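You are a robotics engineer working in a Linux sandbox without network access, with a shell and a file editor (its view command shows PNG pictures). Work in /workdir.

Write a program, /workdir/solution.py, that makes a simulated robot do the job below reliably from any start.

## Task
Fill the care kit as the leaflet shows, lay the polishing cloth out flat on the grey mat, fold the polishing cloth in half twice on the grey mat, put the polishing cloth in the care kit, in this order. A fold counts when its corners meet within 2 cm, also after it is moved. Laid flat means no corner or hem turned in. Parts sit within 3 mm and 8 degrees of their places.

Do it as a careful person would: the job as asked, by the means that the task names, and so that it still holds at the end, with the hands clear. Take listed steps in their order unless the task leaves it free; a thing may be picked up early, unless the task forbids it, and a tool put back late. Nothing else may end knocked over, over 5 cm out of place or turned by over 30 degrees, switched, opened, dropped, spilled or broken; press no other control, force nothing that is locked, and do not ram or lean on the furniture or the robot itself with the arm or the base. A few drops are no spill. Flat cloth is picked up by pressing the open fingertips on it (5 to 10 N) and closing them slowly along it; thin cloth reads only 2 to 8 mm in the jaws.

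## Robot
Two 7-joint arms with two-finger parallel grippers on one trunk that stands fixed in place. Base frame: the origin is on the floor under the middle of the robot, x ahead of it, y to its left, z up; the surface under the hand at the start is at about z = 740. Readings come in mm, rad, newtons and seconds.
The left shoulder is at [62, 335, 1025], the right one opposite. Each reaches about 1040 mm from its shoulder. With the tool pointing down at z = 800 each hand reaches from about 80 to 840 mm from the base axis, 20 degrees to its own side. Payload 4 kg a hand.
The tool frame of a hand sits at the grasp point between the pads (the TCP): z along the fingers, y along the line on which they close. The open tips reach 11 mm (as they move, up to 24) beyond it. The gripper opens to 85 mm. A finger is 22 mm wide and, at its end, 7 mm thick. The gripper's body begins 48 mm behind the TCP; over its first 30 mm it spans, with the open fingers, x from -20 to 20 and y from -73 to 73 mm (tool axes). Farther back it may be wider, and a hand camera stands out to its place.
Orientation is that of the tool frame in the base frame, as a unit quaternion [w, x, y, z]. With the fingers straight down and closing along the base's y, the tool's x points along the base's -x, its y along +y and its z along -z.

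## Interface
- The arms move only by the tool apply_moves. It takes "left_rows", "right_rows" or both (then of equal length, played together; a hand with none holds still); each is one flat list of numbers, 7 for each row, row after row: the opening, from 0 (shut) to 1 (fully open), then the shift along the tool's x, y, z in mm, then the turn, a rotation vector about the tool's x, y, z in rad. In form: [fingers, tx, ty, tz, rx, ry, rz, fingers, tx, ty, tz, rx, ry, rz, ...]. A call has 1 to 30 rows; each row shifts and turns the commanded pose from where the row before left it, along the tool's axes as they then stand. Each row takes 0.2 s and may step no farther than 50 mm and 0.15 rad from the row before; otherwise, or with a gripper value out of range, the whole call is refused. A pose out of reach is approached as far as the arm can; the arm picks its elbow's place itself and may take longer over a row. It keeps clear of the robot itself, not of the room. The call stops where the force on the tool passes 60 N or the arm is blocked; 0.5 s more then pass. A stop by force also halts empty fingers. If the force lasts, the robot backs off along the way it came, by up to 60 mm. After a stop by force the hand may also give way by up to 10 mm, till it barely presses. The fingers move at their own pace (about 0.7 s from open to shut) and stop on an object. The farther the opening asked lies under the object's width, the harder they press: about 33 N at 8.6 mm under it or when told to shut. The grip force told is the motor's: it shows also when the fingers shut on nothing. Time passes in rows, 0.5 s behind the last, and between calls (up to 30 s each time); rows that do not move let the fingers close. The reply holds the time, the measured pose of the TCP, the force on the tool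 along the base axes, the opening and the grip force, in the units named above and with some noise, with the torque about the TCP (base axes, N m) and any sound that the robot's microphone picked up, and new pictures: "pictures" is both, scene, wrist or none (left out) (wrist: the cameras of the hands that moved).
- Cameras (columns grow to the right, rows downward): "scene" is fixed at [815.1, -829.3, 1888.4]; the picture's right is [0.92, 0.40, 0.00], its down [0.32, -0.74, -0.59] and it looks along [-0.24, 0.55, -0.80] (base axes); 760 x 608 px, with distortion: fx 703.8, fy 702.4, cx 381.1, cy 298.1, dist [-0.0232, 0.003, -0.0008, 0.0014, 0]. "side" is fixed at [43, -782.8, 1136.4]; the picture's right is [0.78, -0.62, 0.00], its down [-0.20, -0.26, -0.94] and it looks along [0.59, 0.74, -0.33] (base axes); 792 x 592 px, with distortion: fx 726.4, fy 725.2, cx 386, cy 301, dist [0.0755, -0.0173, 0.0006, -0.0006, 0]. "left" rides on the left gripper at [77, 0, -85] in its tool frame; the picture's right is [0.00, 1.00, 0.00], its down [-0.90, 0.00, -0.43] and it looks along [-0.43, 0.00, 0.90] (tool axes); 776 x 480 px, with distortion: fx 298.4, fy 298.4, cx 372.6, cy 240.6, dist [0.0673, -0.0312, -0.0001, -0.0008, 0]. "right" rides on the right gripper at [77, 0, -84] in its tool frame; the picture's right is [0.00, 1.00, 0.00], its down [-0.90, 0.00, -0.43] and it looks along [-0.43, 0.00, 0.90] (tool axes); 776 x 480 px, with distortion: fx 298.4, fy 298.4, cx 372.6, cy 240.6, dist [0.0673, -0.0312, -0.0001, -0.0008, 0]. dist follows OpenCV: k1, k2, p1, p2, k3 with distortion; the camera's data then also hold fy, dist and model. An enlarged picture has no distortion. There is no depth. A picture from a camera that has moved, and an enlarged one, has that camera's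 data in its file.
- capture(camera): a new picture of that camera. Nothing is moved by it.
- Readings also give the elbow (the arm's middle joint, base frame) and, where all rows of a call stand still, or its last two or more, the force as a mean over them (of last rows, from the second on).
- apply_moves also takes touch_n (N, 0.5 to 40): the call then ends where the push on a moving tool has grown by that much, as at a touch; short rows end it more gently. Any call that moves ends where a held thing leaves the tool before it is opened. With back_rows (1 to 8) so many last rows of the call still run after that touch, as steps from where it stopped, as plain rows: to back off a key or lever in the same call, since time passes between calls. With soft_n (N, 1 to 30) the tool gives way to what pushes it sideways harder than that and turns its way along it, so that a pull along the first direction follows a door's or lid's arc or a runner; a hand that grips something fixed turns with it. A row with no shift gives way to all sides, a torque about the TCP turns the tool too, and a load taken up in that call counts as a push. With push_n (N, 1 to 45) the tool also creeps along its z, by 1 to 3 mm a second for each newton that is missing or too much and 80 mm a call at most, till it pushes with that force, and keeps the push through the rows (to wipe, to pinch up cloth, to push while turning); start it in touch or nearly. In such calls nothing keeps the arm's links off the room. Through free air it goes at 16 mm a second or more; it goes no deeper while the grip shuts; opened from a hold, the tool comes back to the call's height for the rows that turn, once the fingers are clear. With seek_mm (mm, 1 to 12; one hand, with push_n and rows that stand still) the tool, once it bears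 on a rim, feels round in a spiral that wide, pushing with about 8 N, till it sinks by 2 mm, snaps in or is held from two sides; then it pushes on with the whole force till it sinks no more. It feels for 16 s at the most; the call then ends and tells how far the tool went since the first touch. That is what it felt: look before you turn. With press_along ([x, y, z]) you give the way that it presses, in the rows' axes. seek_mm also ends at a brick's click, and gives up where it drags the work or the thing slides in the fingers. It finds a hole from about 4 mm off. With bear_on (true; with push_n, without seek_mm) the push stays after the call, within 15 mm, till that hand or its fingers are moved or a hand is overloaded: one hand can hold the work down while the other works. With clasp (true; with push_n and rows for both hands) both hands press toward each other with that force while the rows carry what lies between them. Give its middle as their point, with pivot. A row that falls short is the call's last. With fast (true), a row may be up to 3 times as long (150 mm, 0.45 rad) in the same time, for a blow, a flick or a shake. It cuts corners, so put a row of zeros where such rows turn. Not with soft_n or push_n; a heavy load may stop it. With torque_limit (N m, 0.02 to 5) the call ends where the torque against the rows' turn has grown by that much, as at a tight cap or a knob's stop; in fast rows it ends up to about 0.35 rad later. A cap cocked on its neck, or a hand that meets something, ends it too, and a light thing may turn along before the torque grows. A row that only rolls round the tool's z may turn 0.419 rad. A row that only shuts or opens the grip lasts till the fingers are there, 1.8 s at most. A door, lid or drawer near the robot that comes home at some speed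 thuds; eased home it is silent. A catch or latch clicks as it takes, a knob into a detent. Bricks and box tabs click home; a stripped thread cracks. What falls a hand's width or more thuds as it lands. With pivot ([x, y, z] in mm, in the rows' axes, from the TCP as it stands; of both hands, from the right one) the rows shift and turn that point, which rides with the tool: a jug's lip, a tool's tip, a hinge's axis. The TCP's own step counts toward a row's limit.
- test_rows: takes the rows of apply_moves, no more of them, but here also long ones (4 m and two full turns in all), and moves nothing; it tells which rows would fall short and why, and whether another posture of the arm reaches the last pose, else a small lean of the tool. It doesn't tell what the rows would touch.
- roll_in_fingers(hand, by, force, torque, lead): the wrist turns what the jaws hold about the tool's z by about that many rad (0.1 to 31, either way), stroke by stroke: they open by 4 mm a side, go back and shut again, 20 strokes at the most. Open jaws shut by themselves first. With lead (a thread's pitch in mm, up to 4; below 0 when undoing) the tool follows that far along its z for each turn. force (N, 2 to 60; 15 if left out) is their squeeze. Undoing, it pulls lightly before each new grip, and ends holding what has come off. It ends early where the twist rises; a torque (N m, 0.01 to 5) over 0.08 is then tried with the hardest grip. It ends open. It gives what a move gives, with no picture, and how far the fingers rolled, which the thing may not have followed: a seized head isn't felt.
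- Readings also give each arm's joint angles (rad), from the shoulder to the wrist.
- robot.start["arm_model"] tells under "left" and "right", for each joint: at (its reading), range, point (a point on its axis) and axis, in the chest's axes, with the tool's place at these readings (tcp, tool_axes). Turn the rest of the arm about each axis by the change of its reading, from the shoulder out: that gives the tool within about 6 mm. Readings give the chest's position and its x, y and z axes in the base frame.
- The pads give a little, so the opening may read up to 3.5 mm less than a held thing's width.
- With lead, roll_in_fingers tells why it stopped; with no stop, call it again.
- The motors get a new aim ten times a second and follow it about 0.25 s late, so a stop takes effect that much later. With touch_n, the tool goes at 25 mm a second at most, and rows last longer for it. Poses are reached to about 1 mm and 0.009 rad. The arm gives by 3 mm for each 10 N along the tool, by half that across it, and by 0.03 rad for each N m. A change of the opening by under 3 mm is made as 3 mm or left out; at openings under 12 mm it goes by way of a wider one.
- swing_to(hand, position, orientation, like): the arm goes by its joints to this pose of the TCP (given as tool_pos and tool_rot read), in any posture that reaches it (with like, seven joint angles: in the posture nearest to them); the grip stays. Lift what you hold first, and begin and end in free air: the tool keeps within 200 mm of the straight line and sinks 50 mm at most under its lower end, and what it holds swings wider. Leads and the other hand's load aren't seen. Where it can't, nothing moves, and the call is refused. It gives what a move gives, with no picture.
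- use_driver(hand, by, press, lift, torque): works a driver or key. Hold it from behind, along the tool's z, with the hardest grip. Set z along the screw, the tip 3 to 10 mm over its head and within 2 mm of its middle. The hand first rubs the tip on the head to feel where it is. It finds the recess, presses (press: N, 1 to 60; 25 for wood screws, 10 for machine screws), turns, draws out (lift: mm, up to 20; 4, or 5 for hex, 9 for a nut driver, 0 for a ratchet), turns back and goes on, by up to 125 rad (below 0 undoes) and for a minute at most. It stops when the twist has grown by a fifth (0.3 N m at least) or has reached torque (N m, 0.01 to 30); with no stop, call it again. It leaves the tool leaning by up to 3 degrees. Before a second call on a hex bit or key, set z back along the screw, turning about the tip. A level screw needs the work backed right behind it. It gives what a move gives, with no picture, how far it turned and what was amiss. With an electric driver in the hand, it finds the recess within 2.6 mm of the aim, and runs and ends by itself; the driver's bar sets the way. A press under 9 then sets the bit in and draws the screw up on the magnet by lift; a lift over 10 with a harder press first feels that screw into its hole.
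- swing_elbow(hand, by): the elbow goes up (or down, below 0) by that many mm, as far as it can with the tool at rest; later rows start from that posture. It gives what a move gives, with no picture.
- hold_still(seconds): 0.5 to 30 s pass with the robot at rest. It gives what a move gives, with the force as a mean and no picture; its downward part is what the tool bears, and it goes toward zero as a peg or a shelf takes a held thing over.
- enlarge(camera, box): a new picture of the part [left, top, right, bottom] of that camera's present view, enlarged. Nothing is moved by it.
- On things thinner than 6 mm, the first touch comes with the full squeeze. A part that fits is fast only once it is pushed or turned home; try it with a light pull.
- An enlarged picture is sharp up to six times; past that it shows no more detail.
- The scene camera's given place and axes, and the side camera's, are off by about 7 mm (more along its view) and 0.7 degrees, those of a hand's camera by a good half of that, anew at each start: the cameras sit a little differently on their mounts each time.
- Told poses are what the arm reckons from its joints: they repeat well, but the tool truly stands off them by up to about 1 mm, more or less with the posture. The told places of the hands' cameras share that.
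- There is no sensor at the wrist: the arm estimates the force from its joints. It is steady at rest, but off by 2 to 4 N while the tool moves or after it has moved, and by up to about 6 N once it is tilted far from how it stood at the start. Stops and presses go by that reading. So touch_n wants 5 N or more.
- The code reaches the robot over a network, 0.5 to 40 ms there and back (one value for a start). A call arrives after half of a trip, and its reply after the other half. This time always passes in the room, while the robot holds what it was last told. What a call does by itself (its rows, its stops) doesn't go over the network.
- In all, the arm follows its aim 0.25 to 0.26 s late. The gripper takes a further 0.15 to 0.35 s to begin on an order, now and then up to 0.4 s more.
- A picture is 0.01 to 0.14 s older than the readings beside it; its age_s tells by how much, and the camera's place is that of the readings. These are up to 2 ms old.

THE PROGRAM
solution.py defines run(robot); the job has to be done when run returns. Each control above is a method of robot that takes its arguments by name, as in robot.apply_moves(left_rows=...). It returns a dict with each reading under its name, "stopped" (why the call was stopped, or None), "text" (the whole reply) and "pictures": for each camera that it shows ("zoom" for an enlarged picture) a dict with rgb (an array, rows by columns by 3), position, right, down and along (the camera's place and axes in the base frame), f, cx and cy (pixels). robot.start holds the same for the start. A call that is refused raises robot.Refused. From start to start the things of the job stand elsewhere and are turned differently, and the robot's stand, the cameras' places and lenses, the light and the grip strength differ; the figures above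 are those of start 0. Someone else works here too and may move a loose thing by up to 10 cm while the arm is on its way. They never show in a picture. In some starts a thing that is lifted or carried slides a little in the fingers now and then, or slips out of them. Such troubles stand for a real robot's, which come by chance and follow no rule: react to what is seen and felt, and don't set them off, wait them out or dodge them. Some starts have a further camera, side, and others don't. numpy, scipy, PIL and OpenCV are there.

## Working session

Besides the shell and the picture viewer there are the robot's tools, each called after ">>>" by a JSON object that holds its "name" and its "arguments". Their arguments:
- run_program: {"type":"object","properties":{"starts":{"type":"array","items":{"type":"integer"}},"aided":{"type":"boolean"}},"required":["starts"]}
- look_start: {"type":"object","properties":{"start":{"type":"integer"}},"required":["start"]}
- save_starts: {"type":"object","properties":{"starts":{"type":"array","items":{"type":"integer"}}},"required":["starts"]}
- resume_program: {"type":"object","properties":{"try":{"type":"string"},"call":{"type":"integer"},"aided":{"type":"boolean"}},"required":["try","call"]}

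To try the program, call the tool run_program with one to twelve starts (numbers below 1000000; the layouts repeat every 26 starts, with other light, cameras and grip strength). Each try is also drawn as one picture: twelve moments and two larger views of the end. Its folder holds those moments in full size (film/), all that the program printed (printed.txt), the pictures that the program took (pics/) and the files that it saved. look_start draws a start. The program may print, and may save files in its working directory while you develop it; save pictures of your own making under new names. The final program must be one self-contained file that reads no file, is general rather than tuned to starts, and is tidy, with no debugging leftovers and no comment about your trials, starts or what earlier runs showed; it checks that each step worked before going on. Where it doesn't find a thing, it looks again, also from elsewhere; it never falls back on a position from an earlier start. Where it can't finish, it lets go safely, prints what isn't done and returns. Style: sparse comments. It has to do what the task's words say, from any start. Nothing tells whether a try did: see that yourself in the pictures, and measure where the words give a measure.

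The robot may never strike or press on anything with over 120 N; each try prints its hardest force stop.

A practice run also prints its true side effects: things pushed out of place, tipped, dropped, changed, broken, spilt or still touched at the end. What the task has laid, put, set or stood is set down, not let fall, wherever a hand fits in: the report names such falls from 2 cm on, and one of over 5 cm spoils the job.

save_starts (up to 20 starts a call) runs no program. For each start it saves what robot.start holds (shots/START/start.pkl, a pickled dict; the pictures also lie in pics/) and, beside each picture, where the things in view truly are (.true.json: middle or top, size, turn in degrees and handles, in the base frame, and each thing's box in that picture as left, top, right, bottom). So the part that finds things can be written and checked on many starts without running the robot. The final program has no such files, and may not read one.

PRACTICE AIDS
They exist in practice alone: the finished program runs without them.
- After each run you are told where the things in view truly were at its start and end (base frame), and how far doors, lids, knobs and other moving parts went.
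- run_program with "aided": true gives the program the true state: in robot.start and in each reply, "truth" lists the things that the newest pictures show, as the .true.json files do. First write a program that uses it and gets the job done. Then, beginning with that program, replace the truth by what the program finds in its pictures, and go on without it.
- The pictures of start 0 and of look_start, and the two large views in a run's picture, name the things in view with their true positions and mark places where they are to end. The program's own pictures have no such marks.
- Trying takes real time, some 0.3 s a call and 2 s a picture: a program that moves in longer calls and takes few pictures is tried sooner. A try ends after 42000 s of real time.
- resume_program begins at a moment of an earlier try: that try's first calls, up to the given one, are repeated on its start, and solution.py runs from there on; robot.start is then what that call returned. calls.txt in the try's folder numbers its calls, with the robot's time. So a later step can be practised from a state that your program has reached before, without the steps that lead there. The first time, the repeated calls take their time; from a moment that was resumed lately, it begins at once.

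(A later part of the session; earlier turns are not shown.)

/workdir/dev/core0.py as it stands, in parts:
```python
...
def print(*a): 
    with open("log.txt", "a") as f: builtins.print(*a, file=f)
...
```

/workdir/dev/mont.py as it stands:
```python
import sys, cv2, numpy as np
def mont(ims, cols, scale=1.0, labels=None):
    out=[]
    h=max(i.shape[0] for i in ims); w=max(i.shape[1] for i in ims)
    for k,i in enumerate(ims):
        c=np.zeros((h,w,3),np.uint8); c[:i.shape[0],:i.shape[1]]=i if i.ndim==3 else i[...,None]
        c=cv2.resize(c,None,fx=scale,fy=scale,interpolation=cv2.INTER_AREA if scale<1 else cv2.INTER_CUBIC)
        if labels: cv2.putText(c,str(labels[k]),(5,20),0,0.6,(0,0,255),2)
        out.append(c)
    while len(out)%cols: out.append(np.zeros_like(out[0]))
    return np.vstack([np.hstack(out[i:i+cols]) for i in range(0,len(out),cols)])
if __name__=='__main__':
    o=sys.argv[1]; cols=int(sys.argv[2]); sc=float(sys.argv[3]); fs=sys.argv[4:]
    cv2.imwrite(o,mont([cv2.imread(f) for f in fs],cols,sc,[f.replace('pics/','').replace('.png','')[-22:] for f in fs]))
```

```bash
cd /workdir; for s in 516 517 518 519 508 509 510; do echo == $s $(sed -n 2p runs/072_start$s/log.txt); grep "above\|pressed\| w \|shut\|lift\|opened\|TROUBLE\|<" runs/072_start$s/log.txt | cut -c1-150; done; for s in 511 512 513 514 515; do echo == $s $(sed -n 2p runs/072_start$s/log.txt); sed -n '/fold_twice/,$p' runs/072_start$s/log.txt | grep "see\|pinch\|CYC\|TROU\|<" | cut -c1-170; done; python dev/mont.py view/a.png 3 0.66 runs/072_start516/pics/*zoom*.png; python -c "
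import cv2,glob;print(cv2.imread(sorted(glob.glob('/workdir/runs/072_start516/pics/*zoom*.png'))[0]).shape)"
```

```text
== 516 end [46, 2.4, 2, 4]
    above l=58.5/0 r=85.2/0 [-0.4, -1.2, 0.5] [[0, 0, 0], [0, 0, 0], [0, 0, 0], [0, 0, 0]]
    pressed l=58.8/1 r=85.2/0 [0.0, 0.4, 5.2] [[0, 0, 0], [0, 0, 0], [0, 0, 0], [0, 0, 0]]
    w 46 l=46.4/2 r=85.2/0 [-5.2, -1.4, 5.6] [[0, -1, 0], [-2, -2, -1], [-2, -7, -1], [0, 0, 0]]
    w 33 l=32.0/3 r=85.2/0 [-5.0, -0.8, 4.7] [[9, 1, 1], [10, 2, 0], [-2, -9, -1], [0, 0, 0]]
    w 21 l=20.4/3 r=85.2/0 [-5.1, -1.5, 8.2] [[21, 6, 2], [21, 7, 1], [-2, -9, -1], [0, 0, 0]]
    w 13 l=10.9/2 r=85.2/0 [-5.1, 0.7, 6.7] [[30, 9, 1], [30, 9, 1], [-3, -10, 0], [0, 0, 0]]
    shut l=3.6/5 r=85.2/0 [-4.4, -1.0, 6.0] [[40, 14, 1], [40, 13, 2], [-3, -10, 0], [0, 0, 0]]
    lift l=3.2/4 r=85.2/0 [-2.6, -0.5, 0.1] [[46, 17, 21], [46, 17, 22], [-3, -10, 0], [0, 0, 0]]
    opened l=58.5/0 r=85.2/0 [0.2, -0.7, -0.6] [[35, 11, 0], [25, 8, -2], [-3, -10, 0], [0, 0, 0]]
== 517 end [46, 1.0, 2, 4]
    above l=58.0/0 r=85.1/0 [-1.0, 1.3, 0.1] [[0, 0, 0], [0, 0, 0], [0, 0, 0], [0, 0, 0]]
    pressed l=58.9/1 r=85.1/0 [-3.1, 4.3, 7.1] [[0, 0, 0], [0, 0, 0], [0, 0, 0], [0, 0, 0]]
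    w 46 l=46.5/1 r=85.1/0 [-5.5, 2.6, 8.5] [[0, 0, 0], [-2, 0, 0], [-1, -1, 0], [0, -1, 0]]
    w 33 l=31.5/0 r=85.1/0 [-2.5, 2.0, 8.1] [[14, 4, -1], [12, 4, 0], [-1, -1, 0], [0, -1, 0]]
    w 21 l=19.1/0 r=85.1/0 [-1.2, 2.2, 8.3] [[26, 8, 0], [24, 8, 0], [-1, -1, 0], [0, -1, 0]]
    w 13 l=9.7/2 r=85.1/0 [-1.5, 3.3, 8.1] [[34, 11, 0], [33, 11, 1], [-1, -1, 0], [-1, -1, 0]]
    shut l=6.9/19 r=85.1/0 [-2.9, 0.6, 7.2] [[40, 13, 0], [39, 12, 1], [-1, -1, 0], [0, -1, 0]]
    lift l=3.2/25 r=85.1/0 [-0.6, 0.0, -0.3] [[49, 16, 18], [46, 16, 20], [-1, -1, 0], [0, -1, 0]]
    opened l=58.4/0 r=85.1/0 [0.6, 1.9, -0.2] [[34, 6, 1], [28, 8, 1], [-1, -1, 0], [0, -1, 0]]
== 518 end [30, 2.4, 2, 4]
    above l=41.6/0 r=85.3/0 [-0.8, 0.4, 0.3] [[0, 0, 0], [0, 0, 0], [0, 0, 0], [0, 0, 0]]
    pressed l=42.1/0 r=85.3/0 [-1.2, 2.0, 6.5] [[0, 0, 0], [0, 0, 0], [0, 0, 0], [0, 0, 0]]
    w 34 l=34.8/3 r=85.3/0 [-4.5, 0.7, 7.2] [[0, 0, 0], [1, 0, 0], [0, 0, 0], [0, 0, 0]]
    w 25 l=26.5/2 r=85.3/0 [-4.5, -1.2, 6.1] [[0, 0, 0], [2, 0, 0], [0, 0, 0], [0, 0, 0]]
    w 17 l=17.7/1 r=85.3/0 [-4.9, -1.3, 5.3] [[8, 2, 0], [10, 3, 0], [0, 0, 0], [0, 0, 0]]
    w 13 l=12.0/2 r=85.3/0 [-3.8, -1.9, 5.5] [[12, 3, 0], [15, 5, 0], [0, 0, 0], [0, 0, 0]]
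    shut l=3.6/6 r=85.3/0 [-1.8, -1.0, 5.0] [[22, 8, 0], [26, 9, 1], [0, 0, 0], [0, 0, 0]]
    <43> stopped in row 2 (left hand): the held thing left the tool; the commanded pose is now the measured one
    lift l=0.0/30 r=85.3/0 [0.5, 0.8, -1.6] [[12, 3, 0], [8, 2, 4], [0, 0, 0], [0, 0, 0]]
    opened l=42.1/0 r=85.3/0 [-1.2, 0.0, -0.2] [[-25, -8, 0], [-29, -8, 3], [-24, -29, -1], [-19, -16, 0]]
== 519 end [62, 2.4, 2, 4]
    above l=74.5/0 r=85.3/0 [0.5, 0.3, 0.5] [[0, 0, 0], [0, 0, 0], [0, 0, 0], [0, 0, 0]]
    pressed l=74.9/2 r=85.3/0 [-0.1, 0.7, 5.2] [[0, 0, 0], [0, 0, 0], [0, 0, 0], [0, 0, 0]]
    w 58 l=58.3/2 r=85.3/0 [-1.5, -1.3, 3.9] [[2, 0, 0], [4, 0, 1], [0, 0, 0], [0, 0, 0]]
    w 41 l=41.0/2 r=85.3/0 [-2.6, -2.6, 5.4] [[18, 6, 1], [19, 6, 3], [0, -1, 0], [0, 0, 0]]
    w 25 l=24.8/2 r=85.3/0 [-3.8, -1.2, 5.3] [[33, 12, 0], [34, 11, 1], [0, -1, 0], [0, 0, 0]]
    w 13 l=11.9/2 r=85.3/0 [-3.3, 0.0, 5.4] [[45, 17, 0], [46, 15, 2], [0, -1, 0], [0, 0, 0]]
    shut l=3.6/5 r=85.3/0 [-0.5, -0.7, 3.1] [[57, 22, 0], [58, 20, 2], [0, -1, -1], [0, 0, 0]]
    lift l=3.2/4 r=85.3/0 [-0.7, -0.3, -0.4] [[62, 24, 21], [63, 23, 22], [0, -1, -1], [0, 0, 0]]
    opened l=74.9/0 r=85.3/0 [-0.3, -0.6, -0.3] [[52, 17, 1], [51, 18, 0], [0, -1, -1], [0, 0, 0]]
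== 508 fold [42, 0.8, 22, 4]
    above l=56.0/2 r=84.7/0 [-0.8, 2.5, 7.4] [[0, 0, 0], [0, 0, 0], [0, 0, 0], [0, 0, 0]]
    pressed l=59.7/12 r=84.7/0 [-6.8, 10.4, 33.4] [[0, 0, 0], [0, 0, 0], [0, 0, 0], [0, 0, 0]]
    w 43 l=45.6/8 r=84.7/0 [-4.5, 2.4, 29.9] [[0, 0, 0], [0, 0, 0], [0, 0, 0], [0, 0, 0]]
    <42> stopped in row 2 (left hand): the held thing left the tool; the commanded pose is now the measured one
    w 30 l=28.9/2 r=84.7/0 [-1.9, -0.6, 7.1] [[1, 0, 0], [0, 0, 1], [0, 0, 0], [0, 0, 0]]
    w 22 l=18.8/1 r=84.7/0 [-2.5, 0.7, 5.4] [[0, 0, 0], [-1, -1, 0], [-1, -1, 0], [0, 0, 0]]
    w 13 l=11.2/0 r=84.7/0 [-2.1, -0.3, 5.1] [[0, 0, 0], [-1, -2, 0], [-1, -1, 0], [0, 0, 0]]
    shut l=2.9/8 r=84.7/0 [-1.6, 0.4, 4.6] [[2, 0, 0], [1, -2, 0], [2, -1, 0], [1, 1, 0]]
    lift l=2.9/7 r=84.7/0 [-0.8, -1.2, -1.4] [[2, 0, 0], [1, -2, 1], [2, -1, 0], [1, 1, 0]]
    opened l=56.0/0 r=84.7/0 [0.8, 0.8, -0.8] [[-13, -14, 0], [-21, -15, 1], [-17, -14, 0], [0, 0, 1]]
== 509 fold [42, 2.5, 2, 4]
    above l=55.1/0 r=85.3/0 [-0.4, -1.1, 0.0] [[0, 0, 0], [0, 0, 0], [0, 0, 0], [0, 0, 0]]
    pressed l=55.4/1 r=85.3/0 [-1.4, -0.6, 7.5] [[0, 0, 0], [0, 0, 0], [0, 0, 0], [0, 0, 0]]
    w 43 l=43.2/2 r=85.3/0 [-4.0, -1.1, 6.1] [[-2, -1, 1], [-1, 0, 0], [0, -1, 0], [0, 0, 0]]
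    w 30 l=29.9/1 r=85.3/0 [-5.2, -1.0, 7.9] [[-4, -2, 0], [-2, -1, 0], [-2, -2, 0], [-1, -1, 0]]
    w 22 l=20.2/0 r=85.3/0 [-1.0, -0.9, 6.3] [[-3, -2, -1], [-2, -1, 0], [-1, -2, 0], [-1, -1, 0]]
    w 13 l=10.8/2 r=85.3/0 [-2.1, -0.2, 6.1] [[-4, -3, 0], [-2, -2, 1], [-1, -2, 0], [-1, -1, 0]]
    shut l=3.6/43 r=85.3/0 [-2.7, 2.0, 7.4] [[-1, -2, 2], [3, -1, 1], [3, -1, 0], [3, 0, 0]]
    lift l=3.6/43 r=85.3/0 [0.9, -0.6, -0.4] [[-1, -2, 0], [2, -1, 1], [4, -1, 0], [4, 0, 0]]
    opened l=55.4/0 r=85.3/0 [0.2, -1.7, -1.6] [[-2, -2, -2], [-3, -2, -1], [-1, -2, -1], [1, 0, 0]]
== 510 fold [28, 2.5, 2, 4]
    above l=42.4/0 r=85.2/0 [0.0, 0.1, 2.5] [[0, 0, 0], [0, 0, 0], [0, 0, 0], [0, 0, 0]]
    pressed l=42.8/0 r=85.2/0 [-0.6, 0.8, 5.8] [[0, 0, 0], [0, 0, 0], [0, 0, -1], [0, 0, 0]]
    w 34 l=34.1/1 r=85.2/0 [-2.0, 1.3, 6.9] [[-2, -1, 1], [-1, -1, 0], [0, -1, -1], [0, -1, 0]]
    w 25 l=25.2/0 r=85.2/0 [-2.3, 1.7, 8.1] [[-2, -1, 1], [-1, -1, 0], [-1, -1, 0], [-1, -1, 0]]
    w 17 l=16.0/1 r=85.2/0 [-1.9, 0.9, 7.6] [[-2, -1, 1], [0, -1, 0], [-1, -1, 0], [0, -1, 0]]
    w 13 l=12.3/2 r=85.2/0 [-3.4, 0.5, 8.0] [[-2, -1, 1], [1, -1, 0], [0, -1, 0], [0, -2, 0]]
    shut l=7.2/14 r=85.2/0 [-2.0, -1.1, 6.8] [[2, 1, 0], [4, 1, 0], [2, -1, 0], [1, -1, 0]]
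    lift l=6.8/13 r=85.2/0 [0.2, -1.3, 1.4] [[6, 3, 0], [7, 3, 0], [5, 1, 0], [4, 0, 0]]
    opened l=41.6/0 r=85.2/0 [0.9, 0.4, 0.4] [[-18, -9, -2], [-16, -9, -1], [-19, -11, 0], [-22, -11, 0]]
== 511 cyc [2.5]
   pinch 58 l=4.8/5 r=2.9/28
  [37] see A=0.239 L=[144, 147, 136, 138] tips=[110, 114, 103, 113] T [[680, -53], [676, -53], [677, -57], [681, -51]] open=0.25 top=764 max=7
   pinch 56 l=4.0/4 r=7.2/16
  [44] see A=0.239 L=[135, 148, 134, 150] tips=[105, 91, 106] T [[675, -69], [673, -66], [673, -70], [684, -57]] open=0.25 top=765 max=17
    CYCLE [[-8, -10], [-6, -7], [-7, -7]]
   pinch 56 l=5.6/6 r=5.6/5
  [51] see A=0.229 L=[128, 146, 124, 152] tips=[107, 120, 90, 117] T [[682, -63], [681, -59], [681, -62], [692, -47]] open=0.24 top=769 max=19
    CYCLE [[-1, -4], [0, -3], [0, -2]]
   pinch 56 l=5.2/6 r=7.2/14
    <55> right hand out of reach, approached as far as the arm can: row 4 (row 4: joint 4 at its end (1 is at the shoulder); short by 8.0 mm and 0.017 rad)
  [58] see A=0.238 L=[135, 146, 140, 134] tips=[111, 107, 104, 92, 114] T [[685, -64], [684, -59], [686, -62], [705, -41]] open=0.25 top=769 max=30
    CYCLE [[-10, -7], [-10, -6], [-8, -6]]
== 512 cyc [2.5]
   pinch 58 l=2.0/42 r=4.4/7
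  [37] see A=0.244 L=[144, 149, 137, 138] tips=[111, 119, 121, 113] T [[688, -59], [674, -60], [681, -65], [682, -57]] open=0.26 top=764 max=14
   pinch 56 l=4.4/11 r=6.4/15
  [44] see A=0.254 L=[143, 149, 131, 156] tips=[108, 91, 101, 98, 113] T [[686, -66], [681, -62], [689, -69], [709, -42]] open=0.27 top=761 max=34
    CYCLE [[-29, -22], [-20, -17], [-19, -19]]
   pinch 56 l=4.4/10 r=6.4/16
    <48> right hand out of reach, approached as far as the arm can: row 4 (row 4: joint 4 at its end (1 is at the shoulder); short by 11.0 mm and 0.017 rad)
    <49> right hand out of reach, approached as far as the arm can: row 3 (row 3: joint 4 at its end (1 is at the shoulder); short by 7.0 mm and 0.017 rad)
  [53] see A=0.249 L=[145, 144, 138, 153] tips=[112, 97, 98, 114] T [[690, -66], [689, -60], [714, -56], [713, -34]] open=0.26 top=765 max=39
    CYCLE [[0, -8], [4, -6], [21, 5]]
   pinch 56 l=4.8/8 r=4.4/27
    <57> right hand out of reach, approached as far as the arm can: row 4 (row 4: joint 4 at its end (1 is at the shoulder); short by 20.0 mm and 0.035 rad)
    <58> right hand out of reach, approached as far as the arm can: row 1 (row 1: joint 4 at its end (1 is at the shoulder); short by 7.0 mm and 0.017 rad)
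    <59> right hand out of reach, approached as far as the arm can: row 2 (row 2: joint 4 at its end (1 is at the shoulder); short by 11.0 mm and 0.017 rad)
    <60> right hand out of reach, approached as far as the arm can: row 1 (row 1: joint 4 at its end (1 is at the shoulder); short by 7.0 mm and 0.017 rad)
    <61> right hand out of reach, approached as far as the arm can: row 1 (row 1: joint 4 at its end (1 is at the shoulder); short by 18.0 mm and 0.035 rad)
  [64] see A=0.234 L=[146, 144, 125, 154] tips=[110, 101, 93, 109] T [[691, -74], [689, -68], [711, -72], [706, -48]] open=0.25 top=764 max=30
    CYCLE [[8, 6], [7, 6], [4, -2]]
== 513 cyc [1.5]
   pinch 58 l=2.8/30 r=3.2/3
  [40] see A=0.256 L=[137, 148, 142, 155] tips=[104, 122, 104, 115] T [[680, -68], [687, -50], [672, -72], [679, -38]] open=0.27 top=766 max=35
   pinch 56 l=7.6/13 r=7.6/16
  [47] see A=0.253 L=[135, 145, 130, 152] tips=[118, 104, 118] T [[683, -67], [693, -49], [676, -74], [698, -23]] open=0.27 top=763 max=56
    CYCLE [[-16, -14], [-13, -14], [-15, -17]]
   pinch 56 l=6.0/8 r=7.2/12
    <51> right hand out of reach, approached as far as the arm can: row 4 (row 4: joint 4 at its end (1 is at the shoulder); short by 5.0 mm and 0.0 rad)
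  [54] see A=0.245 L=[128, 147, 116, 160] tips=[126, 104, 111, 106, 118] T [[679, -70], [698, -45], [679, -72], [696, -17]] open=0.26 top=767 max=58
    CYCLE [[-2, -9], [7, -2], [5, -4]]
   pinch 56 l=7.2/10 r=6.4/10
    <58> right hand out of reach, approached as far as the arm can: row 4 (row 4: joint 4 at its end (1 is at the shoulder); short by 10.0 mm and 0.017 rad)
  [62] see A=0.242 L=[127, 145, 113, 157] tips=[121, 104, 114, 110, 127] T [[673, -78], [696, -54], [676, -79], [696, -27]] open=0.26 top=770 max=56
    CYCLE [[-6, 2], [-2, 1], [-3, 3]]
== 514 cyc [3.5]
   pinch 58 l=2.3/6 r=4.7/8
  [39] see A=0.255 L=[148, 148, 144, 143] tips=[107, 105, 110] T [[689, -59], [682, -59], [686, -67], [683, -61]] open=0.27 top=758 max=9
   pinch 56 l=3.6/14 r=3.1/44
  [46] see A=0.240 L=[144, 144, 135, 147] tips=[112, 95, 110, 106] T [[685, -73], [683, -70], [685, -81], [681, -70]] open=0.25 top=761 max=12
    CYCLE [[-2, -5], [3, -2], [1, -5]]
   pinch 56 l=3.9/12 r=4.4/12
  [54] see A=0.232 L=[138, 146, 135, 147] tips=[102, 98, 93, 101] T [[678, -82], [686, -72], [688, -81], [685, -71]] open=0.24 top=766 max=13
    CYCLE [[-11, -8], [-1, -1], [-1, 1]]
   pinch 56 l=3.6/44 r=3.9/44
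    <58> right hand out of reach, approached as far as the arm can: row 4 (row 4: joint 4 at its end (1 is at the shoulder); short by 7.0 mm and 0.017 rad)
  [61] see A=0.221 L=[132, 147, 127, 147] tips=[109, 98, 91, 104] T [[685, -78], [693, -66], [694, -76], [691, -66]] open=0.24 top=764 max=14
    CYCLE [[1, -1], [1, 1], [0, 0]]
== 515 cyc [1.5]
   pinch 58 l=3.9/3 r=3.6/21
  [37] see A=0.244 L=[144, 153, 131, 142] tips=[108, 112, 111, 106] T [[689, -64], [692, -61], [685, -67], [678, -61]] open=0.26 top=762 max=14
   pinch 56 l=7.3/10 r=5.9/8
    <41> right hand out of reach, approached as far as the arm can: row 4 (row 4: joint 4 at its end (1 is at the shoulder); short by 8.0 mm and 0.017 rad)
  [44] see A=0.231 L=[138, 147, 129, 142] tips=[111, 115, 107, 99] T [[689, -74], [691, -72], [685, -78], [682, -68]] open=0.24 top=762 max=10
    CYCLE [[-4, -3], [-5, -4], [-4, -4]]
   pinch 56 l=5.9/8 r=5.3/5
    <48> right hand out of reach, approached as far as the arm can: row 4 (row 4: joint 4 at its end (1 is at the shoulder); short by 16.0 mm and 0.017 rad)
    <49> right hand out of reach, approached as far as the arm can: row 2 (row 2: joint 4 at its end (1 is at the shoulder); short by 15.0 mm and 0.017 rad)
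    <50> right hand out of reach, approached as far as the arm can: row 1 (row 1: joint 4 at its end (1 is at the shoulder); short by 8.0 mm and 0.017 rad)
    <51> right hand out of reach, approached as far as the arm can: row 1 (row 1: joint 4 at its end (1 is at the shoulder); short by 6.0 mm and 0.017 rad)
    <52> right hand out of reach, approached as far as the arm can: row 1 (row 1: joint 4 at its end (1 is at the shoulder); short by 13.0 mm and 0.017 rad)
  [55] see A=0.218 L=[132, 142, 111, 154] tips=[114, 103, 107] T [[690, -77], [691, -75], [683, -85], [679, -74]] open=0.23 top=768 max=13
    CYCLE [[4, 3], [3, 3], [1, -1]]
   pinch 56 l=4.5/7 r=7.3/6
    <59> right hand out of reach, approached as far as the arm can: row 4 (row 4: joint 4 at its end (1 is at the shoulder); short by 26.0 mm and 0.035 rad)
    <60> right hand out of reach, approached as far as the arm can: row 1 (row 1: joint 4 at its end (1 is at the shoulder); short by 8.0 mm and 0.017 rad)
    <61> right hand out of reach, approached as far as the arm can: row 1 (row 1: joint 4 at its end (1 is at the shoulder); short by 8.0 mm and 0.017 rad)
    <62> right hand out of reach, approached as far as the arm can: row 1 (row 1: joint 4 at its end (1 is at the shoulder); short by 16.0 mm and 0.017 rad)
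    <63> right hand out of reach, approached as far as the arm can: row 1 (row 1: joint 4 at its end (1 is at the shoulder); short by 9.0 mm and 0.017 rad)
    <64> right hand out of reach, approached as far as the arm can: row 1 (row 1: joint 4 at its end (1 is at the shoulder); short by 10.0 mm and 0.017 rad)
    <65> right hand out of reach, approached as far as the arm can: row 1 (row 1: joint 4 at its end (1 is at the shoulder); short by 9.0 mm and 0.017 rad)
    <66> right hand out of reach, approached as far as the arm can: row 1 (row 1: joint 4 at its end (1 is at the shoulder); short by 8.0 mm and 0.017 rad)
TROUBLE Blocked('a pose is out of reach')
(481, 776, 3)
```

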